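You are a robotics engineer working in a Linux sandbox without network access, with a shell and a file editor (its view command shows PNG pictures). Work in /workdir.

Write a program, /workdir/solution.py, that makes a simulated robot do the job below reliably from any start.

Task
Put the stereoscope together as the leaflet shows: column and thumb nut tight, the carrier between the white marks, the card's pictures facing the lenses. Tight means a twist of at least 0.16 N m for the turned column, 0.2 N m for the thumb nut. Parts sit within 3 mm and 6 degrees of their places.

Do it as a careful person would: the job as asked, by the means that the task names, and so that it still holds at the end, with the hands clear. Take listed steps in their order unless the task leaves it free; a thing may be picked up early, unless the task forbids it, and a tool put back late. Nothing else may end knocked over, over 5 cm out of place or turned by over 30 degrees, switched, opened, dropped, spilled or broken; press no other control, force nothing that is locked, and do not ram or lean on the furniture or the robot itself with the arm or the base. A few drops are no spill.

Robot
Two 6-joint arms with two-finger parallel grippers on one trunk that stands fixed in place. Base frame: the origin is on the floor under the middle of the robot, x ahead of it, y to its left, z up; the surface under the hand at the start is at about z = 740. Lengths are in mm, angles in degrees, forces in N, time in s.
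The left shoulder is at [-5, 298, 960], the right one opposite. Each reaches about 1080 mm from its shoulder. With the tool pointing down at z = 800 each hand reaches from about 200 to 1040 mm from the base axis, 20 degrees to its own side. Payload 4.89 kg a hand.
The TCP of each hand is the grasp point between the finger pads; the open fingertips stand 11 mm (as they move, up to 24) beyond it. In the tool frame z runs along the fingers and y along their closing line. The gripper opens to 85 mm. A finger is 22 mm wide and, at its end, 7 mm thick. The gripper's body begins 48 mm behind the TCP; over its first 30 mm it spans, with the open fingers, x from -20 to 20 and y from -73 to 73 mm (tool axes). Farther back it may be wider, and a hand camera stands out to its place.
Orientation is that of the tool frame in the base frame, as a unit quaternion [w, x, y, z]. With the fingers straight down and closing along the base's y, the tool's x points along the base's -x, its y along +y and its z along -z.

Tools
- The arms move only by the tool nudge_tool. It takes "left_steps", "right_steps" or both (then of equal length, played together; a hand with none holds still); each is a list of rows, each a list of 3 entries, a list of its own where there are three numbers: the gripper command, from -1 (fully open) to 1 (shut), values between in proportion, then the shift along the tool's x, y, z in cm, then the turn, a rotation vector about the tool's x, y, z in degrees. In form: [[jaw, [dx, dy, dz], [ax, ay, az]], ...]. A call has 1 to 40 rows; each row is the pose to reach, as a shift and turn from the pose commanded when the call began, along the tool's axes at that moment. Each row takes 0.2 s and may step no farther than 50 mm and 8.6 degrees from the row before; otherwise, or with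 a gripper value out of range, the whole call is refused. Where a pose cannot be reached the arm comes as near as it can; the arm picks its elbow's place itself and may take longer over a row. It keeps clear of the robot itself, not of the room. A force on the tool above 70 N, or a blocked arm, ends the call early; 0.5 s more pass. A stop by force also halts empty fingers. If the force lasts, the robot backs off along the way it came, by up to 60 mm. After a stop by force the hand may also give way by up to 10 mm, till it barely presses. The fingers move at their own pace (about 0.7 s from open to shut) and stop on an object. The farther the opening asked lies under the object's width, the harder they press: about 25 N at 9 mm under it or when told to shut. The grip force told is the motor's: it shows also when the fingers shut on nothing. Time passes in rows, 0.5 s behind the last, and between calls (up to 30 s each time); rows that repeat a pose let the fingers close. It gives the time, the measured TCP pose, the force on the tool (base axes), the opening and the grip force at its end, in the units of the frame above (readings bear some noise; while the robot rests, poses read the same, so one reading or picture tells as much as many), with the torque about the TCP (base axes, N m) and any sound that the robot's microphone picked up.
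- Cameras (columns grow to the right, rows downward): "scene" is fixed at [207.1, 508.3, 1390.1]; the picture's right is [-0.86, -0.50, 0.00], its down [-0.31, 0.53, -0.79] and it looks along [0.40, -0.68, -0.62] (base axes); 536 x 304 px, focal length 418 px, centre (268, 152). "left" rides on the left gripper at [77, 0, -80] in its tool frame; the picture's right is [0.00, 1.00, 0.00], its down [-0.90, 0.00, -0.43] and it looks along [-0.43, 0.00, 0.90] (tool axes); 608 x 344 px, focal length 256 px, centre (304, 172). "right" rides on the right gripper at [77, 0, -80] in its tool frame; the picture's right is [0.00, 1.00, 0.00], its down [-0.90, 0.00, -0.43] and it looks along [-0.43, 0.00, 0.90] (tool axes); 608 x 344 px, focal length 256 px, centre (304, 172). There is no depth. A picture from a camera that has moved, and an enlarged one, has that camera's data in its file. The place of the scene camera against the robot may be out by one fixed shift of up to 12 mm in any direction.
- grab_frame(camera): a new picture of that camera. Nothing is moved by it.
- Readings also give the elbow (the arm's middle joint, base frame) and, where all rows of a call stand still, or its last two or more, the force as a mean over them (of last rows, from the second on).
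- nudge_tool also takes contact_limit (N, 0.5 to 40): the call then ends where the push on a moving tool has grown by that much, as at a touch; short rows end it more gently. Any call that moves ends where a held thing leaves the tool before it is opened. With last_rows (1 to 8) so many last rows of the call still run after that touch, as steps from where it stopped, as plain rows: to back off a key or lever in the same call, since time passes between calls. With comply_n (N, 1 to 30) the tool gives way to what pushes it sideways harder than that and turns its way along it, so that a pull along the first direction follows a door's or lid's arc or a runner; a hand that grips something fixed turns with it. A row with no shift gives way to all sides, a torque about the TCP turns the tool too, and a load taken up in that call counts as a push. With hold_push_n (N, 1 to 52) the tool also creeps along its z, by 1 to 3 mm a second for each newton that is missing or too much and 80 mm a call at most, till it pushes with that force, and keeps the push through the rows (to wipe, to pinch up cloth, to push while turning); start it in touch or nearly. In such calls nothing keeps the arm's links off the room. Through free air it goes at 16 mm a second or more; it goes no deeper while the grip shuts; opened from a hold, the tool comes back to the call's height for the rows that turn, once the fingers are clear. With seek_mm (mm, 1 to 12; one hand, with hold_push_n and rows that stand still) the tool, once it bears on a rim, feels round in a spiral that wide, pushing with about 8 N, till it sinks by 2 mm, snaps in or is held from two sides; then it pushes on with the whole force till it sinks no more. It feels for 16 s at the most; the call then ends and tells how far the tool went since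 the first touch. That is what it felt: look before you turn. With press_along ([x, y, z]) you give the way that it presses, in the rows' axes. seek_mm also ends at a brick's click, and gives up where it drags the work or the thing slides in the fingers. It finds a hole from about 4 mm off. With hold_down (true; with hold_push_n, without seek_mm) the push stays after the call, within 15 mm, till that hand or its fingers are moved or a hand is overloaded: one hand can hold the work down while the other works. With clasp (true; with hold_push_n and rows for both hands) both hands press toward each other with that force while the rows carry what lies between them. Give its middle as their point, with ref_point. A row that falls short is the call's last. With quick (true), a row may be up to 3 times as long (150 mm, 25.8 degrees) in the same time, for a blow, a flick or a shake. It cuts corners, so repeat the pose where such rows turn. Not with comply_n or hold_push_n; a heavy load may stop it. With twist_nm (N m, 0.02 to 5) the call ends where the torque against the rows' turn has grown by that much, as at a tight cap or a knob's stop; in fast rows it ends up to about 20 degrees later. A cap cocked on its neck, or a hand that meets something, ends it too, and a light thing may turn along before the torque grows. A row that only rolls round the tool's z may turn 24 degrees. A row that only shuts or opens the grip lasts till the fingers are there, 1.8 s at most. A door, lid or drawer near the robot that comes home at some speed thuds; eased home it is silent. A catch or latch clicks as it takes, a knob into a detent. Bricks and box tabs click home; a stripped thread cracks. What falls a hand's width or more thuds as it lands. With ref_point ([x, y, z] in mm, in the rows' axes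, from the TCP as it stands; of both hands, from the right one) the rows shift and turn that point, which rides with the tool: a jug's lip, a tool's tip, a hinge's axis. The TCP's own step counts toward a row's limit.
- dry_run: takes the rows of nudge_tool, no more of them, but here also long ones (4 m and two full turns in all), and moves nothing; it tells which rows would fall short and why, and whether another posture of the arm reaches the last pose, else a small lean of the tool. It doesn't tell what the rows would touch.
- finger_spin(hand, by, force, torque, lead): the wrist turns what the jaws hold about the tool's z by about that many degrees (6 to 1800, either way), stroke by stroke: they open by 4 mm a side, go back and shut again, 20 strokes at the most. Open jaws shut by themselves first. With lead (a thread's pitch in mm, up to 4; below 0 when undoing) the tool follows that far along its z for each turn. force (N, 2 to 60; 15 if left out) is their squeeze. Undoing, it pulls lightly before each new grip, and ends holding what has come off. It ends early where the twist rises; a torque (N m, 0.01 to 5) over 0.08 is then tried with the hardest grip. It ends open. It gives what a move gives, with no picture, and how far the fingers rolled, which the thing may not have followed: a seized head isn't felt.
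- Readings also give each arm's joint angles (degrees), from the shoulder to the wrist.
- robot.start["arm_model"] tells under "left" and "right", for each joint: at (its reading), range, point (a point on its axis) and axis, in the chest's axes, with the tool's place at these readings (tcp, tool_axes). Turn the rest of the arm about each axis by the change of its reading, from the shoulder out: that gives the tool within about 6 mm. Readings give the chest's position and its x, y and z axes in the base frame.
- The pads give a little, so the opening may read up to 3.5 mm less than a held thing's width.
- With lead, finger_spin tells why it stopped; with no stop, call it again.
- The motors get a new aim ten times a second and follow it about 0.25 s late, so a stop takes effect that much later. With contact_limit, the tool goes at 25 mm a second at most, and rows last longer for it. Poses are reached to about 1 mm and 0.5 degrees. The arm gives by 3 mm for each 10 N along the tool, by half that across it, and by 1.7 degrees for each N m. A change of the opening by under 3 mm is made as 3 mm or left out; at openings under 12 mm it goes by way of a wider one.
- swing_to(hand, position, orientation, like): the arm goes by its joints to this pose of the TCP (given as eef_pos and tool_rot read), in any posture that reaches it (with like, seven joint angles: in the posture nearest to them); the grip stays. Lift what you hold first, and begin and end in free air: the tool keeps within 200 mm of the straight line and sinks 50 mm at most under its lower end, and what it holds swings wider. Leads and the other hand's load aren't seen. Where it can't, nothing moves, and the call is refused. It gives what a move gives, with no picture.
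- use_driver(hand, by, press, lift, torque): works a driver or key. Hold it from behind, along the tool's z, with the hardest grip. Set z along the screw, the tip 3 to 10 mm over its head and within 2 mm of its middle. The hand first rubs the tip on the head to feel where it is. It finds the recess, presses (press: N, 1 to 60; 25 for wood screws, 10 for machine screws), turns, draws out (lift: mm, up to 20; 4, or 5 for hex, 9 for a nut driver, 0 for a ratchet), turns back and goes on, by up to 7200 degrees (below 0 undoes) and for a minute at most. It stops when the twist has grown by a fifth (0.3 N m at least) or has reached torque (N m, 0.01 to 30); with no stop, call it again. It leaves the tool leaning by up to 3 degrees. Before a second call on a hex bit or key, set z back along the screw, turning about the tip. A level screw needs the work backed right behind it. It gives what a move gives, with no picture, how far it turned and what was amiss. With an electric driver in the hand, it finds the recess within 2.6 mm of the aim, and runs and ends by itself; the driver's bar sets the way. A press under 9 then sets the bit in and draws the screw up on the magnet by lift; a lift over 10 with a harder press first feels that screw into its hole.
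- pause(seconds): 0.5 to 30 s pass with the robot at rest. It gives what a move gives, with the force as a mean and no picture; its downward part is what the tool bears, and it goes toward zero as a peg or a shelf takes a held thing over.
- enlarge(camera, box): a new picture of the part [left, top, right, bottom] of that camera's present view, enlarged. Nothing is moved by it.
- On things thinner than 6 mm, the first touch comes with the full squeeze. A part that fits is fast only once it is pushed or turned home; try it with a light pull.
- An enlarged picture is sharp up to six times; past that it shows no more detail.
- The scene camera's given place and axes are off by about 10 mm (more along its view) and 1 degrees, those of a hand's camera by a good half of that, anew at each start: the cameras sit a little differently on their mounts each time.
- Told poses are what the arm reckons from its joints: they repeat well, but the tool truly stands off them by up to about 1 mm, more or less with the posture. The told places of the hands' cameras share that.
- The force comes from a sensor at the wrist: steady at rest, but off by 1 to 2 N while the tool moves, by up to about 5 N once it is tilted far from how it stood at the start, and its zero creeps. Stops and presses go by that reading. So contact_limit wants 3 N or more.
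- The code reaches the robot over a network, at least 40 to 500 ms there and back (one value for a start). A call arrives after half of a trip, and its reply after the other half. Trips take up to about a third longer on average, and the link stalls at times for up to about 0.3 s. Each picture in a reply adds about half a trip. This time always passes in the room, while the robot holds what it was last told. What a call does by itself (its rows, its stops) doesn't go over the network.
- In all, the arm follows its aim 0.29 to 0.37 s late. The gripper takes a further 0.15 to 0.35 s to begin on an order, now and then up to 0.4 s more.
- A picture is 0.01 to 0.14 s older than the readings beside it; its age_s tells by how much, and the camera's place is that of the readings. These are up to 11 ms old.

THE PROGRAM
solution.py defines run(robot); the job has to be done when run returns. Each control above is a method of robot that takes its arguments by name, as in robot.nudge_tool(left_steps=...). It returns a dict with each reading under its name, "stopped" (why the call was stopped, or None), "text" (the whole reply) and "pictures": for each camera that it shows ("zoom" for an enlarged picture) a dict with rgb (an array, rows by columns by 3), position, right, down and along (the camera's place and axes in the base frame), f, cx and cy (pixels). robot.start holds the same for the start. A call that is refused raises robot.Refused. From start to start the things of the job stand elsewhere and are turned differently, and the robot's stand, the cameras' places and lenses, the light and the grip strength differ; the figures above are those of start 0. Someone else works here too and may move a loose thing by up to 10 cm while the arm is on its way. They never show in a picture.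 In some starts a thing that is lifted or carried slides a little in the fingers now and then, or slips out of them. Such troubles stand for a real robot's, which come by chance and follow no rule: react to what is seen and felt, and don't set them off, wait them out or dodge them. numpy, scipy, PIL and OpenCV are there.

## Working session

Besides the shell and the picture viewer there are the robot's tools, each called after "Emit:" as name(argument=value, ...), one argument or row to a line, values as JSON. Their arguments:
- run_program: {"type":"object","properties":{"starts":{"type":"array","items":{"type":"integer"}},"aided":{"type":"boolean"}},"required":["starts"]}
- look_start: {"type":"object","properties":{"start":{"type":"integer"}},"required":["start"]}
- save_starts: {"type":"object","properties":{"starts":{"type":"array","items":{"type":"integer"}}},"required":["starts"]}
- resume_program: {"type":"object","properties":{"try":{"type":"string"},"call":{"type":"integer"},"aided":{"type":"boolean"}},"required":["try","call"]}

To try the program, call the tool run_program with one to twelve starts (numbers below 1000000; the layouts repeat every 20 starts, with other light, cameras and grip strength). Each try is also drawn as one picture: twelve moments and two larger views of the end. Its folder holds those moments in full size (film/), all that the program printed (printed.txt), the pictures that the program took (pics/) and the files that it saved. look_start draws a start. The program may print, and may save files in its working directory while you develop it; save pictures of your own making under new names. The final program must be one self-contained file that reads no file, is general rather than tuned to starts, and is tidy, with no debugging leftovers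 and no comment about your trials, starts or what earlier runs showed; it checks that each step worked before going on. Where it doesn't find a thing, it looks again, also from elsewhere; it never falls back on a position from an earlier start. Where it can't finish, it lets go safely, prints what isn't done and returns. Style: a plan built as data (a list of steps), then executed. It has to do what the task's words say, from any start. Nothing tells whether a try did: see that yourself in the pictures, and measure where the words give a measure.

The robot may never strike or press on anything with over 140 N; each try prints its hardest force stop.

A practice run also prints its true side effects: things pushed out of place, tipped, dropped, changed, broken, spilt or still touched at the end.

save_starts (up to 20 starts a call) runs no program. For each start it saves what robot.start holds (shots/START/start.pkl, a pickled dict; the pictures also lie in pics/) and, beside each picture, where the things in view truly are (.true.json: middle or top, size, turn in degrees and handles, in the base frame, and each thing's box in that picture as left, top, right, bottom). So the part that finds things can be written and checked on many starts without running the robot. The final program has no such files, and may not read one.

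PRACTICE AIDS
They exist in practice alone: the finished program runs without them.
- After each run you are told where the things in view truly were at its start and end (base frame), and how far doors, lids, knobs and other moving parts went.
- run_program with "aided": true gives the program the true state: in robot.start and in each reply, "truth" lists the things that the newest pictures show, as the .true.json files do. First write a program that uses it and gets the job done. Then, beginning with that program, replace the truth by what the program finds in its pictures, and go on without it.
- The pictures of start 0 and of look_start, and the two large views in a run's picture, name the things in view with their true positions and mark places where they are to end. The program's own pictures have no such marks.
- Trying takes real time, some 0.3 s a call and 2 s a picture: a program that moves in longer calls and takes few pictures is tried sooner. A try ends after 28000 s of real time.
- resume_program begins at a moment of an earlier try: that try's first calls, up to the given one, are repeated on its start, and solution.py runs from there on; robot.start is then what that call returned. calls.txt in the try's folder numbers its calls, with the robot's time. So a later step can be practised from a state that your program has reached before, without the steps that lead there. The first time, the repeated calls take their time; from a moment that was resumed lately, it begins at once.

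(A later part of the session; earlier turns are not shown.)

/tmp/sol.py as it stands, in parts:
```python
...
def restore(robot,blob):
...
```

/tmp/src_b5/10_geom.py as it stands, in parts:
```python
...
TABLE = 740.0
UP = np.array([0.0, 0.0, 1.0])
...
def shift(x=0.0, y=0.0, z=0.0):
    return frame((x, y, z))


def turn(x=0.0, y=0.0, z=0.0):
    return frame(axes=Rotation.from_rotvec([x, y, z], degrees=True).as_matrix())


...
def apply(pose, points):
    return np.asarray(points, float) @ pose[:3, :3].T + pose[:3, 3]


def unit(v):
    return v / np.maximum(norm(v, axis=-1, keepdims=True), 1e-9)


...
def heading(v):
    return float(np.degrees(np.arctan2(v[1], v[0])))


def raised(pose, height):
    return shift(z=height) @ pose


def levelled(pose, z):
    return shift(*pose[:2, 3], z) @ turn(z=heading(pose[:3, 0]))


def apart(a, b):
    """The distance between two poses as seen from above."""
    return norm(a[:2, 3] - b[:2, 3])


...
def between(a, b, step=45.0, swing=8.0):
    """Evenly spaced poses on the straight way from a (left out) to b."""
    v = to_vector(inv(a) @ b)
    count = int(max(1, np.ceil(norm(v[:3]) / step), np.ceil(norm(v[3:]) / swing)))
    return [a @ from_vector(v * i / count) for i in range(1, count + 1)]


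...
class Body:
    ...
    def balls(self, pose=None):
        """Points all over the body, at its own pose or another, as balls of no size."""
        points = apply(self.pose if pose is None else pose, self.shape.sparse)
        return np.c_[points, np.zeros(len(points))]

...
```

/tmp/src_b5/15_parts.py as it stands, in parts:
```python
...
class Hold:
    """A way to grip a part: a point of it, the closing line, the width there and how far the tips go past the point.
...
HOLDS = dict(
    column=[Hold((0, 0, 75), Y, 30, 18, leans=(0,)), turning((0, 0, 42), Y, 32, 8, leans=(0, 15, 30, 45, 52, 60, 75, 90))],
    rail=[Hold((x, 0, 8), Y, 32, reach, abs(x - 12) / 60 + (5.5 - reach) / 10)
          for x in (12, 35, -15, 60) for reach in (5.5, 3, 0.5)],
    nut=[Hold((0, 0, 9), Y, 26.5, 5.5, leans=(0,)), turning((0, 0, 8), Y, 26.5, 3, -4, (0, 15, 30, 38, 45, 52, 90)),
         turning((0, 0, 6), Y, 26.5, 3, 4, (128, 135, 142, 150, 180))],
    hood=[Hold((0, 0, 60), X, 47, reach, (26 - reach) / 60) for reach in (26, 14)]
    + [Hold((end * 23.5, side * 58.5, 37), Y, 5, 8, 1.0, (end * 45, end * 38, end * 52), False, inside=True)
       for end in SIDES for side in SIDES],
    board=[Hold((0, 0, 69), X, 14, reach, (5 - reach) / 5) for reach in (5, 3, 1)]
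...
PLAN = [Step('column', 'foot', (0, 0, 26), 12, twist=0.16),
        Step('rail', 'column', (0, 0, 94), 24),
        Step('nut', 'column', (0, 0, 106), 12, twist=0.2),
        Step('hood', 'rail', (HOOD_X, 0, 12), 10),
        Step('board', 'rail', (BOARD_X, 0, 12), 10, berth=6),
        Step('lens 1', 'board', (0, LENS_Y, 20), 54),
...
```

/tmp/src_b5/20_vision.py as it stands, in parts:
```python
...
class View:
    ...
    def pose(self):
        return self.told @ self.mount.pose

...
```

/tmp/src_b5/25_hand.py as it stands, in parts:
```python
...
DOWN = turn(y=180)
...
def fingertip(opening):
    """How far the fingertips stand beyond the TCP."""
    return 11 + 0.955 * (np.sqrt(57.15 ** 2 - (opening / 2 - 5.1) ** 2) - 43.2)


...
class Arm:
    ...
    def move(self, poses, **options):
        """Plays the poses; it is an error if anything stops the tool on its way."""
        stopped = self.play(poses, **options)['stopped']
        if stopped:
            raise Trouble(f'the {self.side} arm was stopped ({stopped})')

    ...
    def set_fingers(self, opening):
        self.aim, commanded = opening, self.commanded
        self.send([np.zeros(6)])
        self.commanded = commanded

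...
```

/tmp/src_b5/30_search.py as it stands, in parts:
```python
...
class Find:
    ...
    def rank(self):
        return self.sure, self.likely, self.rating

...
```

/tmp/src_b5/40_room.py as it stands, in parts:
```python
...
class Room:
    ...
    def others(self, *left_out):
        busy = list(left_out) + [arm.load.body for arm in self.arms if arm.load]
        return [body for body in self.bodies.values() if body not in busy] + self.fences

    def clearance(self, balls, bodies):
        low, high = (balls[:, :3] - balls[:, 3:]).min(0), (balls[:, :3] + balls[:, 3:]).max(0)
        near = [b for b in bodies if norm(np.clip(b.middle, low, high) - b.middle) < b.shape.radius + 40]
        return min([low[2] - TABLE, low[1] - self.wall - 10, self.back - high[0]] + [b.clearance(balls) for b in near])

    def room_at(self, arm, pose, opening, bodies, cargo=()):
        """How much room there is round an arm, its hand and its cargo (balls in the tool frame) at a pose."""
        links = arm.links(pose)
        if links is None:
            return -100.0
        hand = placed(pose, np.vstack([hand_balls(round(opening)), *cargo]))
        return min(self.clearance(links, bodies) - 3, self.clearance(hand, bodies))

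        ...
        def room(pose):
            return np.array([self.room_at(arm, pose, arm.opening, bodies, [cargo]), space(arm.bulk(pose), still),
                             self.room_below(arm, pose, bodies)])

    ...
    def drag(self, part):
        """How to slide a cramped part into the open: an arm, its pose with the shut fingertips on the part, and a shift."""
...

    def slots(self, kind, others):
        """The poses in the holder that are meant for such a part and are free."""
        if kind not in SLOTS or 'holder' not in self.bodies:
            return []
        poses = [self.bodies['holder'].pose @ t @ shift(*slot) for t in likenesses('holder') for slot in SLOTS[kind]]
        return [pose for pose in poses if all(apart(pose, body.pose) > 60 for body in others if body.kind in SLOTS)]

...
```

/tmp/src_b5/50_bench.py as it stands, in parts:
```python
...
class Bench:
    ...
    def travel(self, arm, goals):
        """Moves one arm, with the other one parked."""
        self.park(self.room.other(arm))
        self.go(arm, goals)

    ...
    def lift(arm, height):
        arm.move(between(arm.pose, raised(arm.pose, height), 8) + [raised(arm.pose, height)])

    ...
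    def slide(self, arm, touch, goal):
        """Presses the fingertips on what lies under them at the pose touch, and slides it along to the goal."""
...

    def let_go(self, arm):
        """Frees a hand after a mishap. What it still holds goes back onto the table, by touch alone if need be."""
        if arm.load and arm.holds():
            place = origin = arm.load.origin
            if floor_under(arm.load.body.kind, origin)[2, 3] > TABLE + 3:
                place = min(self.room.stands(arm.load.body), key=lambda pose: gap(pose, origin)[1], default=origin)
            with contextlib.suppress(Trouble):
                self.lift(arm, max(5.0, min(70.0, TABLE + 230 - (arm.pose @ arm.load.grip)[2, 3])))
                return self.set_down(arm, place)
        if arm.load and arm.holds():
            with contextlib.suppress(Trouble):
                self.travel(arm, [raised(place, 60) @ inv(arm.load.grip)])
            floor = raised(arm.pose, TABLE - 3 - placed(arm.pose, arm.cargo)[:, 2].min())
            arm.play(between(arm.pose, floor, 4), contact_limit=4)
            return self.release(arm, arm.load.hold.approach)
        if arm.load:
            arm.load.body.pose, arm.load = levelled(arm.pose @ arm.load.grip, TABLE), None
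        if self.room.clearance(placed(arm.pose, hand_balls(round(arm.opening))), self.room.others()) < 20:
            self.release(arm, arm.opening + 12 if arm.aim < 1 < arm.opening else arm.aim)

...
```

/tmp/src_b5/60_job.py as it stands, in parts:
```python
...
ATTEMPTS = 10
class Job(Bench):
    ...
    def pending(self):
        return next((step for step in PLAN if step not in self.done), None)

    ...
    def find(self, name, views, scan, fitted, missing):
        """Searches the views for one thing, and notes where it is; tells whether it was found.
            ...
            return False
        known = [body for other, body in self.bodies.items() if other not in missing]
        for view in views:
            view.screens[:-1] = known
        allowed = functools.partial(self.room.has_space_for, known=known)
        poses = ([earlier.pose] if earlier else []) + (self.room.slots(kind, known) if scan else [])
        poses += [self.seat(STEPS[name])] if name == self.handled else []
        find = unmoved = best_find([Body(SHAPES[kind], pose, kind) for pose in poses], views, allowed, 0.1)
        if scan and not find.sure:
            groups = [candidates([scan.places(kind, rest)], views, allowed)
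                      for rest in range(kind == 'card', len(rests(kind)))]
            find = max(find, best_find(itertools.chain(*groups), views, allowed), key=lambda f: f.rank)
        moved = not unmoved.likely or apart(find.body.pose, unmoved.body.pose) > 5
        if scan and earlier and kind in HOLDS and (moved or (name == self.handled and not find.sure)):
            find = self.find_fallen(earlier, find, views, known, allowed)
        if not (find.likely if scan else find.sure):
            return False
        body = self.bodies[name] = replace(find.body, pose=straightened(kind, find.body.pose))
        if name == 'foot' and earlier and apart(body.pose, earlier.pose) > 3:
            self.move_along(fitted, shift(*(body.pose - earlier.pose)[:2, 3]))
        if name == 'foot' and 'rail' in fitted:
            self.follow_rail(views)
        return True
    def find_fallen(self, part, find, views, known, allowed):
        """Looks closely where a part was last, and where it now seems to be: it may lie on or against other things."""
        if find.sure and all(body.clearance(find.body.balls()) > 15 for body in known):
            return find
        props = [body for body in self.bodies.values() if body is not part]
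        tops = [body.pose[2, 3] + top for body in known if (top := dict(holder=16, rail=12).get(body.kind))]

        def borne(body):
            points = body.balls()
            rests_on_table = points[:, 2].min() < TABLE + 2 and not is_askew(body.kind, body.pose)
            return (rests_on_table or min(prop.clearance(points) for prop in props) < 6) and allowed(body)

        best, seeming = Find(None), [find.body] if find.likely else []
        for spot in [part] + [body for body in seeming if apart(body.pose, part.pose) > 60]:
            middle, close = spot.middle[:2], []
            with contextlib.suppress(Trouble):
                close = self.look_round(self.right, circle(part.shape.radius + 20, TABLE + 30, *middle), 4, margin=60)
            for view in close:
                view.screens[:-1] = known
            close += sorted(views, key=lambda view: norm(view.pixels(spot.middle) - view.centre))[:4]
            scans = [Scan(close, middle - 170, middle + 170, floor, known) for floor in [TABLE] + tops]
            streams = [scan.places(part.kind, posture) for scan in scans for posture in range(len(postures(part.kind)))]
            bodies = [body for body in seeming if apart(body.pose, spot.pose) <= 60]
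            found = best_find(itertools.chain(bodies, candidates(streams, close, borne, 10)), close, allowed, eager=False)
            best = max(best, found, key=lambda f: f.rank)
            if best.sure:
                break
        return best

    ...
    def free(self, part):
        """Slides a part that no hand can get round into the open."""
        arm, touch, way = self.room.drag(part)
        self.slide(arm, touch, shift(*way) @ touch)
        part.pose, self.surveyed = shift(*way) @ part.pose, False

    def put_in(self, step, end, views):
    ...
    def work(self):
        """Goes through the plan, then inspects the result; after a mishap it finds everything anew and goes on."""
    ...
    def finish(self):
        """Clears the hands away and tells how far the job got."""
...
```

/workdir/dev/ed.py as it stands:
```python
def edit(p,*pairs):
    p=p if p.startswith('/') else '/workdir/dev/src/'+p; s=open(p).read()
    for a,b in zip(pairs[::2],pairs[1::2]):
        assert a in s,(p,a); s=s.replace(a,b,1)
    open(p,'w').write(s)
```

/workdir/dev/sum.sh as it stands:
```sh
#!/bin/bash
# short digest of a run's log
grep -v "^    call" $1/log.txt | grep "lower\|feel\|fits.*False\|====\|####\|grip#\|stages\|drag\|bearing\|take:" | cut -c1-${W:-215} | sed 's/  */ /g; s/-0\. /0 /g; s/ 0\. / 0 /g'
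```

```bash
cd /workdir; cat > /tmp/e.py <<'E'
exec(open('/workdir/dev/ed.py').read())
edit('30_search.py','return self.sure, self.likely, self.rating','return self.likely, self.edges + 0.35 * self.colours')
edit('15_parts.py','''    + [Hold((end * 23.5, side * 58.5, 37), Y, 5, 8, 1.0, (end * 45, end * 38, end * 52), False, inside=True)
''','''    + [Hold((end * 23.5, side * 58.5, 37), Y, 5, 8, 1.0, tuple(end * a for a in (45, 38, 52, 135)), False, inside=True)
''')
edit('60_job.py','''        if scan and not find.sure:
''','''        if scan and (name == self.handled or not find.sure):
''','''        moved = not unmoved.likely or apart(find.body.pose, unmoved.body.pose) > 5
        if scan and earlier and kind in HOLDS and (moved or (name == self.handled and not find.sure)):
''','''        moved = not unmoved.likely or apart(find.body.pose, unmoved.body.pose) > 5
        if scan and earlier and kind in HOLDS and (moved or name == self.handled):
''','''        if find.sure and all(body.clearance(find.body.balls()) > 15 for body in known):
''','''        if find.sure and find.edges > 0.65 and all(body.clearance(find.body.balls()) > 15 for body in known):
''','''        """Slides a part that no hand can get round into the open."""
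        arm, touch, way = self.room.drag(part)
        self.slide(arm, touch, shift(*way) @ touch)
        part.pose, self.surveyed = shift(*way) @ part.pose, False
''','''        """Tips the rail off its narrow side, or slides a part that no hand can get round into the open."""
        self.surveyed = False
        if part.kind == 'rail' and abs(part.pose[2, 2]) < 0.3 and (push := self.room.tipping(part)):
            arm, start, end, part.pose = push
            self.push(arm, start, end)
        else:
            arm, touch, way = self.room.drag(part)
            self.slide(arm, touch, shift(*way) @ touch)
            part.pose = shift(*way) @ part.pose
''')
edit('40_room.py','''    def slots(self, kind, others):''','''    def tipping(self, rail):
        """How to push the rail off its narrow side: an arm, its poses before and after, and the rail's pose then."""
        bodies, way = self.others(rail), unit(-rail.pose[:3, 2] * (1, 1, 0))
        fallen = shift(*way * 16) @ levelled(rail.pose, TABLE)
        if min(body.clearance(rail.balls(fallen)) for body in bodies) < 2:
            return None
        for x, arm, bearing in itertools.product((10, 50, -20, 90), self.arms, (90, -90, 0, 180)):
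            spot = apply(rail.pose, (x, 0, 32)) + UP * (8 + fingertip(0))
            start = shift(*spot) @ turn(z=heading(way) + bearing) @ DOWN
            end = shift(*way * 34) @ start
            if all(self.room_at(arm, raised(pose, height), 0, bodies) > 4 for pose in (start, end) for height in (0, 40)):
                return arm, start, end, fallen
        return None

    def slots(self, kind, others):''')
edit('50_bench.py','''    def let_go(self, arm):''','''    def push(self, arm, start, end):
        """Brings the shut fingers down to a pose beside something, and pushes it gently from there."""
        arm.set_fingers(0)
        self.travel(arm, [raised(start, 40)])
        arm.move(between(arm.pose, start, 4) + between(start, end, 3) + [end] * 3, contact_limit=5)
        self.lift(arm, 40)

    def let_go(self, arm):''')
E
python3 /tmp/e.py; ls runs/036_start106/state*; cat > dev/e12.py <<'E'

def run(robot):
    b=restore(robot,BLOB); b.handled=b.pending.part
    global ATTEMPTS; ATTEMPTS=6
    n=len(b.done)+STEPS_MORE; del PLAN[n:]; b.inspect=lambda:None
    try: b.work()
    finally: b.finish()
STEPS_MORE=1
E
python3 dev/mk.py dev/e12.py runs/036_start106/state_107_rail.pkl
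```

```text
runs/036_start106/state_023_column.pkl
runs/036_start106/state_064_rail.pkl
runs/036_start106/state_082_trouble.pkl
runs/036_start106/state_107_rail.pkl
runs/036_start106/state_132_rail.pkl
runs/036_start106/state_157_rail.pkl
runs/036_start106/state_182_rail.pkl
runs/036_start106/state_207_rail.pkl
runs/036_start106/state_232_rail.pkl
runs/036_start106/state_257_rail.pkl
runs/036_start106/state_282_rail.pkl
runs/036_start106/state_307_rail.pkl
```

```bash
cd /workdir; ls; ls dev; wc -l dev/src/*; cat dev/e12.py
```

```text
dev
pics
runs
shots
solution.py
start0
_all.py
base.py
cal0.pkl
cal1.pkl
dims.py
e1.py
e10.py
e11.py
e12.py
e2.py
e3.py
e4.py
e5.py
e6.py
e7.py
e8.py
e9.py
ed.py
events.py
fake.py
fk.sh
harness.py
log.sh
m.py
mk.py
mont.py
mounts.pkl
ortho.py
ov.py
ov0.png
ov1.png
ov2.png
ov3.png
ov4.png
r1.py
src
st.py
sum.sh
t.png
t1.png
t1.py
t2.png
t2.py
t3.png
t3.py
t4.py
t5.py
t6.py
t7.py
t8.py
t9.py
tools.py
truth0.json
truth1.json
truth10.json
truth11.json
truth12.json
truth13.json
truth14.json
truth15.json
truth16.json
truth18.json
truth19.json
truth2.json
truth3.json
truth4.json
truth5.json
truth6.json
truth7.json
truth8.json
truth9.json
   265 dev/src/10_geom.py
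   189 dev/src/15_parts.py
   273 dev/src/20_vision.py
   266 dev/src/25_hand.py
   225 dev/src/30_search.py
   282 dev/src/40_room.py
   299 dev/src/50_bench.py
   406 dev/src/60_job.py
  2205 total

def run(robot):
    b=restore(robot,BLOB); b.handled=b.pending.part
    global ATTEMPTS; ATTEMPTS=6
    n=len(b.done)+STEPS_MORE; del PLAN[n:]; b.inspect=lambda:None
    try: b.work()
    finally: b.finish()
STEPS_MORE=1
```

Emit:
resume_program(
  try="036_start106",
  call=107,
  aided=true,
)

```text
start 106: the program ran to its end; ended at 904 s after 176 calls; force stops 0; side effects: none; picture: runs/037_start106/film.png
truly, at the start (base frame, mm): iron foot middle [748.0, -240.0, 759.0], turned -156.0 degrees; slide rail middle [880.0, -245.0, 751.0], turned -90.0 degrees; eye hood middle [589.0, -85.0, 771.0], turned -68.0 degrees; lens board middle [959.0, 13.0, 777.0], turned -171.0 degrees; framed lens middle [774.0, -469.0, 779.0], turned 4.0 degrees; framed lens middle [780.0, -559.0, 779.0], turned 4.0 degrees; dividing fin middle [807.0, -11.0, 770.0], turned 67.0 degrees; card carrier middle [869.0, 38.0, 769.0], turned 5.0 degrees; stereo card middle [847.0, -510.0, 790.0], turned 4.0 degrees; turned column middle [681.0, -367.0, 799.0], turned -70.0 degrees; thumb nut middle [566.0, -444.0, 747.0], turned -96.0 degrees; new wheel middle [655.0, 275.0, 764.0], turned -90.0 degrees; peg board middle [730.0, 275.0, 752.0], turned -90.0 degrees; corroded wheel middle [805.0, 275.0, 764.0], turned -90.0 degrees; slotted holder middle [812.0, -512.0, 748.0], turned -86.0 degrees
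truly, at the end (base frame, mm): iron foot middle [748.0, -240.0, 759.0], turned -156.0 degrees; slide rail middle [618.0, -165.0, 748.0], turned 10.0 degrees; eye hood middle [589.0, -85.0, 771.0], turned -68.0 degrees; lens board middle [959.0, 13.0, 777.0], turned -171.0 degrees; framed lens middle [774.0, -469.0, 779.0], turned 4.0 degrees; framed lens middle [780.0, -559.0, 779.0], turned 4.0 degrees; dividing fin middle [807.0, -11.0, 770.0], turned 67.0 degrees; card carrier middle [869.0, 38.0, 769.0], turned 5.0 degrees; stereo card middle [847.0, -510.0, 790.0], turned 4.0 degrees; turned column middle [748.0, -240.0, 825.0], turned 118.0 degrees; thumb nut middle [566.0, -444.0, 747.0], turned -96.0 degrees
rail: the right arm was stopped (stopped in row 7 (right hand): the force on the tool changed by as much as was asked; the commanded pose now lies on the row's line, as far along as the tool got)
rail: the right arm was stopped (stopped in row 7 (right hand): the force on the tool changed by as much as was asked; the commanded pose now lies on the row's line, as far along as the tool got)
Not done: rail
```

```bash
cd /workdir; ls runs/037_start106 runs/037_start106/pics | head -80; W=220 dev/sum.sh runs/037_start106 | tail -80
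```

```text
runs/037_start106:
calls.txt
film
film.png
log.txt
pics
printed.txt
solution.py
state_107_rail.pkl
state_140_rail.pkl
state_181_rail.pkl
state_184_trouble.pkl
state_211_rail.pkl
state_214_trouble.pkl
state_241_rail.pkl
state_274_rail.pkl
tcps.pkl

runs/037_start106/pics:
132_zoom.json
132_zoom.png
145_right.json
145_right.png
147_right.json
147_right.png
149_right.json
149_right.png
151_right.json
151_right.png
153_right.json
153_right.png
156_right.json
156_right.png
158_right.json
158_right.png
160_right.json
160_right.png
163_zoom.json
163_zoom.png
165_zoom.json
165_zoom.png
167_zoom.json
167_zoom.png
169_zoom.json
169_zoom.png
182_right.json
182_right.png
184_right.json
184_right.png
186_right.json
186_right.png
188_right.json
188_right.png
190_right.json
190_right.png
192_right.json
192_right.png
194_right.json
194_right.png
196_right.json
196_right.png
199_zoom.json
199_zoom.png
201_zoom.json
201_zoom.png
203_zoom.json
203_zoom.png
205_zoom.json
205_zoom.png
208_zoom.json
208_zoom.png
210_zoom.json
210_zoom.png
212_zoom.json
212_zoom.png
214_zoom.json
214_zoom.png
223_right.json
223_right.png
225_right.json
===== rail t 275.2 call 107
 choose_bearing: 0.0 
 stages: 0 [] cpu=5.4
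 drag: right at [ 762. -162. 796.] z [ 0 0. -1.] way [-49.89 33.33 0 ] 
===== rail t 366.6 call 140
 choose_bearing: 0.0 
 stages: 0 [] cpu=4.9
 drag: right at [ 742. -147. 794.] z [ 0 0. -1.] way [-58.85 11.71 0 ] 
===== rail t 523.7 call 181
 choose_bearing: 0.0 
 stages: 0 [] cpu=5.6
 drag: right at [ 742. -151. 779.] z [ 0 0. -1.] way [-58.85 11.71 0 ] 
#### rail: the right arm was stopped (stopped in row 7 (right hand): the force on the tool changed by as much as was asked; the commanded pose now lies on the row's line, as far along as the tool got)
===== rail t 629.3 call 211
 choose_bearing: 0.0 
 stages: 0 [] cpu=5.5
 drag: right at [ 747. -154. 781.] z [ 0 0. -1.] way [-58.85 11.71 0 ] 
#### rail: the right arm was stopped (stopped in row 7 (right hand): the force on the tool changed by as much as was asked; the commanded pose now lies on the row's line, as far along as the tool got)
===== rail t 735.8 call 241
 choose_bearing: 0.0 
 stages: 0 [] cpu=5.0
 drag: right at [ 742. -153. 797.] z [ 0 0. -1.] way [-58.85 11.71 0 ] 
===== rail t 851.1 call 274
 choose_bearing: 0.0 
 stages: 0 [] cpu=5.2
 drag: right at [ 711. -147. 783.] z [ 0 0. -1.] way [-98.08 -19.51 0 ] 
#### Not done: rail
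```

```bash
cd /workdir/dev/src; cat 10_geom.py 15_parts.py
```

```text
"""Assembles the stereoscope as its leaflet shows. Lengths are in mm, angles in degrees, poses 4 x 4 matrices."""
import collections
import contextlib
import copy
import functools
import heapq
import itertools
from dataclasses import dataclass, field, replace

import cv2
import numpy as np
from scipy import ndimage
from scipy.linalg import block_diag
from scipy.spatial import ConvexHull
from scipy.spatial.distance import cdist
from scipy.spatial.transform import Rotation

# ----------------------------------------------------------------------------------------------------------------
# Poses
# ----------------------------------------------------------------------------------------------------------------

TABLE = 740.0
UP = np.array([0.0, 0.0, 1.0])
inv = np.linalg.inv
norm = np.linalg.norm


def frame(position=(0, 0, 0), axes=np.eye(3)):
    pose = np.eye(4)
    pose[:3, :3], pose[:3, 3] = axes, position
    return pose


def shift(x=0.0, y=0.0, z=0.0):
    return frame((x, y, z))


def turn(x=0.0, y=0.0, z=0.0):
    return frame(axes=Rotation.from_rotvec([x, y, z], degrees=True).as_matrix())


def from_vector(v):
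    """The pose of a shift and a rotation vector."""
    return shift(*v[:3]) @ turn(*v[3:])


def to_vector(pose):
    return np.r_[pose[:3, 3], Rotation.from_matrix(pose[:3, :3]).as_rotvec(degrees=True)]


def apply(pose, points):
    return np.asarray(points, float) @ pose[:3, :3].T + pose[:3, 3]


def unit(v):
    return v / np.maximum(norm(v, axis=-1, keepdims=True), 1e-9)


def angle(a, b):
    return float(np.degrees(np.arccos(np.clip(unit(a) @ unit(b), -1, 1))))


def heading(v):
    return float(np.degrees(np.arctan2(v[1], v[0])))


def raised(pose, height):
    return shift(z=height) @ pose


def levelled(pose, z):
    return shift(*pose[:2, 3], z) @ turn(z=heading(pose[:3, 0]))


def apart(a, b):
    """The distance between two poses as seen from above."""
    return norm(a[:2, 3] - b[:2, 3])


def gap(a, b):
    """The distance and the angle between two poses."""
    v = to_vector(inv(a) @ b)
    return norm(v[:3]), norm(v[3:])


def between(a, b, step=45.0, swing=8.0):
    """Evenly spaced poses on the straight way from a (left out) to b."""
    v = to_vector(inv(a) @ b)
    count = int(max(1, np.ceil(norm(v[:3]) / step), np.ceil(norm(v[3:]) / swing)))
    return [a @ from_vector(v * i / count) for i in range(1, count + 1)]


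# ----------------------------------------------------------------------------------------------------------------
# Shapes
# ----------------------------------------------------------------------------------------------------------------

class Piece:
    """A convex solid of one material."""

    def __init__(self, points, material, bevel=0.0):
        points = np.array(points, float)
        hull = ConvexHull(points)
        self.material, self.bevel = material, bevel
        self.points = points[hull.vertices]
        self.planes = hull.equations[np.unique(np.round(hull.equations, 3) + 0.0, axis=0, return_index=True)[1]]
        self.triangles, self.normals = points[hull.simplices], hull.equations[:, :3]
        self.edges = [(*points[np.delete(hull.simplices[i], k)], self.normals[i], self.normals[j])
                      for i, neighbours in enumerate(hull.neighbors) for k, j in enumerate(neighbours)
                      if j > i and self.normals[i] @ self.normals[j] < 0.99999]
        self.low, self.high = self.points.min(0), self.points.max(0)
        self.middle = (self.low + self.high) / 2
        self.radius = norm(self.points - self.middle, axis=1).max()

    def distance(self, points):
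        """A lower bound of the distance from the solid; below zero inside."""
        return (points @ self.planes[:, :3].T + self.planes[:, 3]).max(-1)

    def hides(self, points, eye):
        """Which of the points the solid hides from the eye."""
        at_points = points @ self.planes[:, :3].T + self.planes[:, 3]
        at_eye = self.planes[:, :3] @ eye + self.planes[:, 3]
        with np.errstate(divide='ignore', invalid='ignore'):
            crossing = at_points / (at_points - at_eye)
        enter = np.where(at_points > 0, np.where(at_eye > 0, 2.0, crossing), 0.0).max(1)
        leave = np.where((at_points <= 0) & (at_eye > 0), crossing, 1.0).min(1)
        return enter < leave


def box(x, y, z, material, bevel=0.0):
    """A box from its three ranges; a single number stands for a range from minus that to plus that."""
    return Piece(list(itertools.product(*[(-r, r) if np.isscalar(r) else r for r in (x, y, z)])), material, bevel)


def circle(radius, z, x=0.0, y=0.0, sides=32):
    a = (np.arange(sides) + 0.5) * 2 * np.pi / sides
    return np.c_[x + radius * np.cos(a), y + radius * np.sin(a), np.full(sides, z)]


def lathe(profile, material, x=0.0, y=0.0, sides=32):
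    """A turned solid from (radius, height) pairs."""
    return Piece(np.vstack([circle(r, z, x, y, sides) for r, z in profile]), material)


def painted(points, normal, closed=False):
    """The edges of a line that is drawn on a face."""
    points, normal = np.array(points, float), np.array(normal, float)
    return [(a, b, normal, normal) for a, b in zip(points, np.roll(points, -1, 0))][:None if closed else -1]


class Shape:
    """Convex pieces, with points spread along their edges and over their skin."""

    def __init__(self, pieces, lines=(), spacing=1.5):
        self.pieces = pieces
        self.corners = np.vstack([p.points for p in pieces])
        self.low, self.high = self.corners.min(0), self.corners.max(0)
        self.middle, self.radius = (self.low + self.high) / 2, norm(self.high - self.low) / 2
        self._spread_edges(lines, spacing)
        self._spread_skin(2 * spacing)
        self.sparse = np.vstack([self.corners[::1 + len(self.corners) // 120], self.skin[::1 + len(self.skin) // 150]])

    def distance(self, points, without=None):
        return np.min([p.distance(points) for p in self.pieces if p is not without] + [np.full(len(points), 1e3)], 0)

    def _spread_edges(self, lines, spacing):
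        rows = []
        for piece in [None] + self.pieces:
            found = []
            for a, b, left, right in (piece.edges if piece else lines):
                count = int(max(1, round(norm(b - a) / spacing)))
                sharp = not piece or left @ right < 0.85
                found += [np.r_[a + (b - a) * (i + 0.5) / count, unit(b - a), left, right, sharp,
                                piece.bevel if piece and sharp else 0.0] for i in range(count)]
            found = np.array(found).reshape(-1, 14)
            if piece:
                at, left, right = found[:, :3], found[:, 6:9], found[:, 9:12]
                for probe in (2 * left - right, 2 * right - left, left + right):
                    found[self.distance(at + 0.2 * probe, piece) < 0, 12] = -1
            rows.append(found[found[:, 12] >= 0])
        rows = np.vstack(rows)
        self.at, self.along, self.left, self.right = np.split(rows[:, :12], 4, 1)
        self.sharp, self.bevel = rows[:, 12] > 0, rows[:, 13]

    def _spread_skin(self, spacing):
        chance = np.random.default_rng(0)
        skin, normals, materials = [], [], []
        for piece in self.pieces:
            t = piece.triangles
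            area = norm(np.cross(t[:, 1] - t[:, 0], t[:, 2] - t[:, 0]), axis=1) / 2
            picks = chance.choice(len(t), int(area.sum() / spacing ** 2) + 4, p=area / area.sum())
            points = np.einsum('nk,nkd->nd', chance.dirichlet([1, 1, 1], len(picks)), t[picks])
            bare = self.distance(points + 0.2 * piece.normals[picks], piece) > 0
            skin.append(points[bare])
            normals.append(piece.normals[picks][bare])
            materials += [piece.material] * int(bare.sum())
        self.skin, self.skin_normals, self.skin_materials = np.vstack(skin), np.vstack(normals), np.array(materials)

    def hides(self, points, eye):
        covered = np.zeros(len(points), bool)
        rays = eye - points
        lengths = np.maximum((rays ** 2).sum(1), 1e-9)

        def passing(thing):
            offsets = thing.middle - points
            nearest = np.clip((offsets * rays).sum(1) / lengths, 0, 1)
            return ((offsets - nearest[:, None] * rays) ** 2).sum(1) < thing.radius ** 2

        for piece in self.pieces if passing(self).any() else ():
            near = ~covered & passing(piece)
            if near.any():
                covered[near] = piece.hides(points[near], eye)
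        return covered

    def outline(self, eye):
        """The edge points that show from the eye: their places, directions, numbers, and which lie on a contour."""
        sight = unit(eye - self.at)
        left, right = (self.left * sight).sum(1), (self.right * sight).sum(1)
        contour = left * right < 0
        index = np.flatnonzero(contour | (self.sharp & (left > 0.08) & (right > 0.08)))
        outward = unit(self.left[index] + self.right[index])
        index, outward = (a[~self.hides(self.at[index] + 0.25 * outward, eye)] for a in (index, outward))
        across = unit(np.cross(self.along[index], sight[index]))
        across *= np.sign((across * outward).sum(1))[:, None]
        rounded = np.where(contour[index, None], across, outward) - self.left[index] - self.right[index]
        return self.at[index] + self.bevel[index, None] * rounded, self.along[index], index, contour[index]


@dataclass(eq=False)
class Body:
    """A shape at a pose."""
    shape: Shape
    pose: np.ndarray
    kind: str = ''

    @property
    def middle(self):
        return apply(self.pose, self.shape.middle)

    def balls(self, pose=None):
        """Points all over the body, at its own pose or another, as balls of no size."""
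        points = apply(self.pose if pose is None else pose, self.shape.sparse)
        return np.c_[points, np.zeros(len(points))]

    def clearance(self, balls):
        """The least distance from balls (rows of x, y, z, radius), as far as it is under 40 mm."""
        points, radii, least = apply(inv(self.pose), balls[:, :3]), balls[:, 3], 40.0
        near = norm(np.clip(points, self.shape.low, self.shape.high) - points, axis=1) - radii < least
        points, radii = points[near], radii[near]
        for piece in self.shape.pieces if len(points) else ():
            boxed = norm(np.clip(points, piece.low, piece.high) - points, axis=1) - radii
            near = boxed < least
            if near.any():
                least = min(least, np.maximum(piece.distance(points[near]) - radii[near], boxed[near]).min())
        return least


def hidden(points, eye, screens):
    """Which of the points the bodies hide from the eye."""
    covered = np.zeros(len(points), bool)
    for body in screens:
        back = inv(body.pose)
        covered |= body.shape.hides(apply(back, points), apply(back, eye))
    return covered


# ----------------------------------------------------------------------------------------------------------------
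# The parts. Each has its origin in the middle of its underside, z up and x along the rail, from the hood to the card.
# ----------------------------------------------------------------------------------------------------------------

SIDES = (-1, 1)
HOOD_X, BOARD_X, FIN_X, CARRIER_X = -118.0, -85.0, -53.0, 100.0
PINS = [(x, side * 9.0) for x in (HOOD_X, BOARD_X) for side in SIDES] + [(FIN_X + side * 10, 0) for side in SIDES]
LENS_Y = 31.0


def mirrored(low, high):
    return [(low, high), (-high, -low)]


def oval(x, half_width, half_height):
    a = np.arange(40) * 2 * np.pi / 40
    c, s = np.cos(a).round(9), np.sin(a).round(9)
    return np.c_[np.full(40, x), half_width * np.sign(c) * abs(c) ** 0.55, 37 + half_height * np.sign(s) * abs(s) ** 0.55]


def make_shapes():
    foot = Shape([lathe([(59.5, 0), (59.5, 11), (51, 16), (21, 24)], 'iron', sides=48),
                  lathe([(19, 24), (18, 26)], 'iron'),
                  lathe([(4, 26), (4, 37), (3.2, 38)], 'steel', sides=16)], spacing=2.0)
    column = Shape([lathe([(18.3, 0), (18.3, 7), (13, 13)], 'wood'),
                    lathe([(13, 13), (13, 16), (16, 29), (16, 51), (10.7, 78)], 'wood'),
                    lathe([(10.7, 78), (15, 86), (15, 94)], 'wood'),
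                    lathe([(3.8, 94), (3.8, 117), (3, 118)], 'brass', sides=16)])
    marks = [line for x in (79, 81, 119, 121) for line in painted([(x, -15, 12), (x, 15, 12)], UP)]
    rail = Shape([box((-140, 160), 16, (0, 12), 'wood', 0.5)]
                 + [lathe([(2.3, 12), (2.3, 19), (1.3, 22)], 'brass', x, y, 12) for x, y in PINS],
                 marks + painted(circle(4.5, 12, sides=16), UP, True), spacing=2.0)
    nut = Shape([lathe([(13.3, 3), (13.3, 13), (12.5, 14)], 'brass'), lathe([(9, 0), (9, 3)], 'brass')],
                painted(circle(4.2, 14, sides=16), UP, True))
    hood = Shape([Piece(np.vstack([oval(x, 61, 24.5) for x in (-17.5, 23.5)]), 'tin'),
                  Piece(np.vstack([oval(x, 61, 24.5) for x in (-23.5, -17.5)]), 'felt'),
                  box(20, 20, (0, 13), 'wood', 0.5)], spacing=2.0)
    board = Shape([box(10.5, 60, (0, 12), 'wood', 0.5), box(7, 60, (12, 20), 'wood', 0.5),
                   box(7, 13.5, (20, 74), 'wood', 0.5)]
                  + [box(7, y, (20, 74), 'wood', 0.5) for y in mirrored(48.5, 60)]
                  + [box(x, y, (20, 74), 'wood', 0.3) for x in mirrored(3.5, 7)
                     for y in mirrored(13.5, 17.5) + mirrored(44.5, 48.5)])
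    window = [circle(12.8, 0, sides=24)[:, [2, 0, 1]] + (side * 3, 0, 19) for side in SIDES]
    lens = Shape([box(3, 17, (0, 66), 'brass', 0.5)],
                 [line for ring, side in zip(window, SIDES) for line in painted(ring, (side, 0, 0), True)])
    lens.skin_materials[(abs(lens.skin[:, 0]) > 2.9) & (norm(lens.skin[:, 1:] - (0, 19), axis=1) < 12.8)] = 'glass'
    arch = [(side * (7 + 12 * np.cos(a)), y, 48 + 12 * np.sin(a))
            for side in SIDES for y in (-3, 3) for a in np.linspace(0, np.pi / 2, 7)]
    fin = Shape([box(19, 9, (0, 12), 'wood', 0.5),
                 Piece(arch + list(itertools.product((-19, 19), (-3, 3), [12])), 'wood', 0.5)])
    clip = [(1.5, 24), (4.4, 24), (4.4, 58), (4, 58), (1.5, 50)]
    carrier = Shape([box(11, 96, (12, 24), 'wood', 0.8)]
                    + [box(19, y, (0, 12), 'wood', 0.8) for y in mirrored(17, 24)]
                    + [Piece([(side * x, y, z) for x, z in clip for y in ys], 'brass')
                       for side in SIDES for ys in mirrored(79.5, 85.5)]
                    + [box(4, y, (24, 46), 'brass') for y in mirrored(91, 94)], spacing=2.0)
    card = Shape([box(0.8, 89, (0, 89), 'pasteboard')], spacing=2.5)
    holder = Shape([box(52, 98, (0, 16), 'beech')], spacing=3.0)
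    leaflet = Shape([Piece([(x, side * 210, z) for side in SIDES for x, z in ((0, 0), (153, 265), (193, 0))], 'paper')],
                    spacing=8.0)
    return dict(leaflet=leaflet, foot=foot, column=column, rail=rail, nut=nut, hood=hood, board=board,
                lens=lens, fin=fin, carrier=carrier, card=card, holder=holder)


SHAPES = make_shapes()

# The hues of each material against those of the table, and how much they vary.
COLOURS = dict(wood=((0.32, 0.21, -0.75), (0.12, 0.12, 0.5)), brass=((0.24, 0.70, -0.6), (0.12, 0.22, 0.5)),
               beech=((0.21, 0.31, -0.25), (0.07, 0.10, 0.4)), iron=((0.05, 0.06, -0.75), (0.08, 0.10, 0.35)),
               tin=((0.04, 0.04, 0.3), (0.07, 0.10, 0.6)), felt=((0.50, 0.03, -0.3), (0.18, 0.12, 0.6)),
               paper=((0.06, 0.06, 0.35), (0.08, 0.10, 0.4)), pasteboard=((0.14, 0.28, -0.2), (0.2, 0.25, 0.5)))


@dataclass(frozen=True)
class Hold:
    """A way to grip a part: a point of it, the closing line, the width there and how far the tips go past the point.

    A leaning hand is set back sideways by aside, so that the lower corners of its pads take a part that lies flat.
    Inside tells that one finger goes into the part's hollow.
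    """
    point: tuple
    closing: tuple
    width: float
    reach: float
    cost: float = 0.0
    leans: tuple = (0, 12, -12, 24, -24, 36, -36)
    fitting: bool = True
    aside: float = 0.0
    inside: bool = False

    @property
    def approach(self):
        """The opening with which the fingers come and go."""
        return round(max(self.width + 14, 20))

    def tool(self, lean, flip):
        """The tool's pose in the part's frame, leaning about the closing line."""
        y = np.array(self.closing, float) * flip
        z = Rotation.from_rotvec(np.array(self.closing, float) * lean, degrees=True).apply(-UP)
        offset = z * (self.reach - fingertip(self.width)) - np.cross(self.closing, z) * self.aside * np.sign(lean)
        return frame(self.point + offset, np.c_[np.cross(y, z), y, z])


def turning(point, closing, width, reach, aside=0.0, leans=(30, 38, 45, 52, 60, 75, 90)):
    """A hold with which a part that has fallen over can be moved, and turned by a quarter about the closing line."""
    return Hold(point, closing, width, reach, 1.0, tuple(side * lean for lean in leans for side in SIDES), False, aside)


X, Y = (1, 0, 0), (0, 1, 0)
HOLDS = dict(
    column=[Hold((0, 0, 75), Y, 30, 18, leans=(0,)), turning((0, 0, 42), Y, 32, 8, leans=(0, 15, 30, 45, 52, 60, 75, 90))],
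    rail=[Hold((x, 0, 8), Y, 32, reach, abs(x - 12) / 60 + (5.5 - reach) / 10)
          for x in (12, 35, -15, 60) for reach in (5.5, 3, 0.5)],
    nut=[Hold((0, 0, 9), Y, 26.5, 5.5, leans=(0,)), turning((0, 0, 8), Y, 26.5, 3, -4, (0, 15, 30, 38, 45, 52, 90)),
         turning((0, 0, 6), Y, 26.5, 3, 4, (128, 135, 142, 150, 180))],
    hood=[Hold((0, 0, 60), X, 47, reach, (26 - reach) / 60) for reach in (26, 14)]
    + [Hold((end * 23.5, side * 58.5, 37), Y, 5, 8, 1.0, tuple(end * a for a in (45, 38, 52, 135)), False, inside=True)
       for end in SIDES for side in SIDES],
    board=[Hold((0, 0, 69), X, 14, reach, (5 - reach) / 5) for reach in (5, 3, 1)]
    + [turning((0, 0, 44), Y, 35, 5.5, 5.5)],
    lens=[Hold((0, 0, 60), X, 6, reach, (11 - reach) / 30) for reach in (11, 4, 2, 0)]
    + [turning((0, 0, 33), Y, 34, 1.5, 9), turning((0, 0, 56), Y, 34, 8, leans=(0, 15, 30))],
    fin=[Hold((0, 0, 46), Y, 6, reach, (12 - reach) / 30) for reach in (12, 4)]
    + [turning((0, 0, 24), X, 38, 4.5, 6), turning((0, 0, 36), Y, 6, 6)],
    carrier=[Hold((0, y, 19), X, 22, reach, abs(y) / 60 + (4.5 - reach) / 5)
             for y, reach in ((0, 4.5), (0, 2), (42, 4.5), (-42, 4.5))]
    + [turning((0, side * 86.75, 44), Y, 14.5, 4, 5, (46, 50, 54, 58, 62, 90, 108)) for side in SIDES],
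    card=[Hold((0, y, 78), X, 1.6, reach, abs(y) / 60 + (20 - reach) / 30) for y in (0, 30, -30) for reach in (20, 10)])
TURNS = dict(column=12, nut=12, foot=12, board=2, lens=2, fin=2, carrier=2, holder=2)
SLOTS = dict(lens=[(-35, 45, 6), (-35, -45, 6)], card=[(35, 0, 6)])
FALLS = dict(column=[X], nut=[X, UP], rail=[Y, (0, -1, 0), UP], hood=[X, (-1, 0, 0), UP], board=[X], lens=[X], fin=[Y, X],
             carrier=[X], card=[X])


def likenesses(kind):
    """The turns about its upright axis that leave a part looking the same."""
    count = TURNS.get(kind, 1)
    return [turn(z=360 * i / count) for i in range(count)]


@dataclass(frozen=True)
class Step:
    """A step of the leaflet: a part goes down by depth onto its base, where it then sits at seat.

    Twist is the torque that it is to be tightened to; berth is how far along the rail it keeps off on its way there.
    """
    part: str
    base: str
    seat: tuple
    depth: float
    twist: float = 0.0
    berth: float = 0.0

    @property
    def rise(self):
        """How far above its seat or its resting place the part is clear of it."""
        return max(self.depth + 14, 30)

    @property
    def slack(self):
        """How far above its seat the part may seem to stop when it has gone in, on its thread or after a slide."""
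        return self.depth - (2 if self.twist else 3 if self.depth < 30 else 13)


PLAN = [Step('column', 'foot', (0, 0, 26), 12, twist=0.16),
        Step('rail', 'column', (0, 0, 94), 24),
        Step('nut', 'column', (0, 0, 106), 12, twist=0.2),
        Step('hood', 'rail', (HOOD_X, 0, 12), 10),
        Step('board', 'rail', (BOARD_X, 0, 12), 10, berth=6),
        Step('lens 1', 'board', (0, LENS_Y, 20), 54),
        Step('lens 2', 'board', (0, -LENS_Y, 20), 54),
        Step('fin', 'rail', (FIN_X, 0, 12), 10, berth=5),
        Step('carrier', 'rail', (CARRIER_X, 0, 0), 12),
        Step('card', 'carrier', (0, 0, 24), 34)]
STEPS = {step.part: step for step in PLAN}
PITCH = 1.25


def seat_height(name):
    return seat_height(STEPS[name].base) + STEPS[name].seat[2] if name in STEPS else TABLE


def seat_of(step, bodies, bearing):
    """The pose that a step's part is to have; what can turn about the column's axis gets the given bearing."""
    seat = levelled(bodies[step.base].pose @ shift(*step.seat), seat_height(step.part))
    return shift(*seat[:3, 3]) @ turn(z=bearing) if step.base in ('foot', 'column') else seat
```

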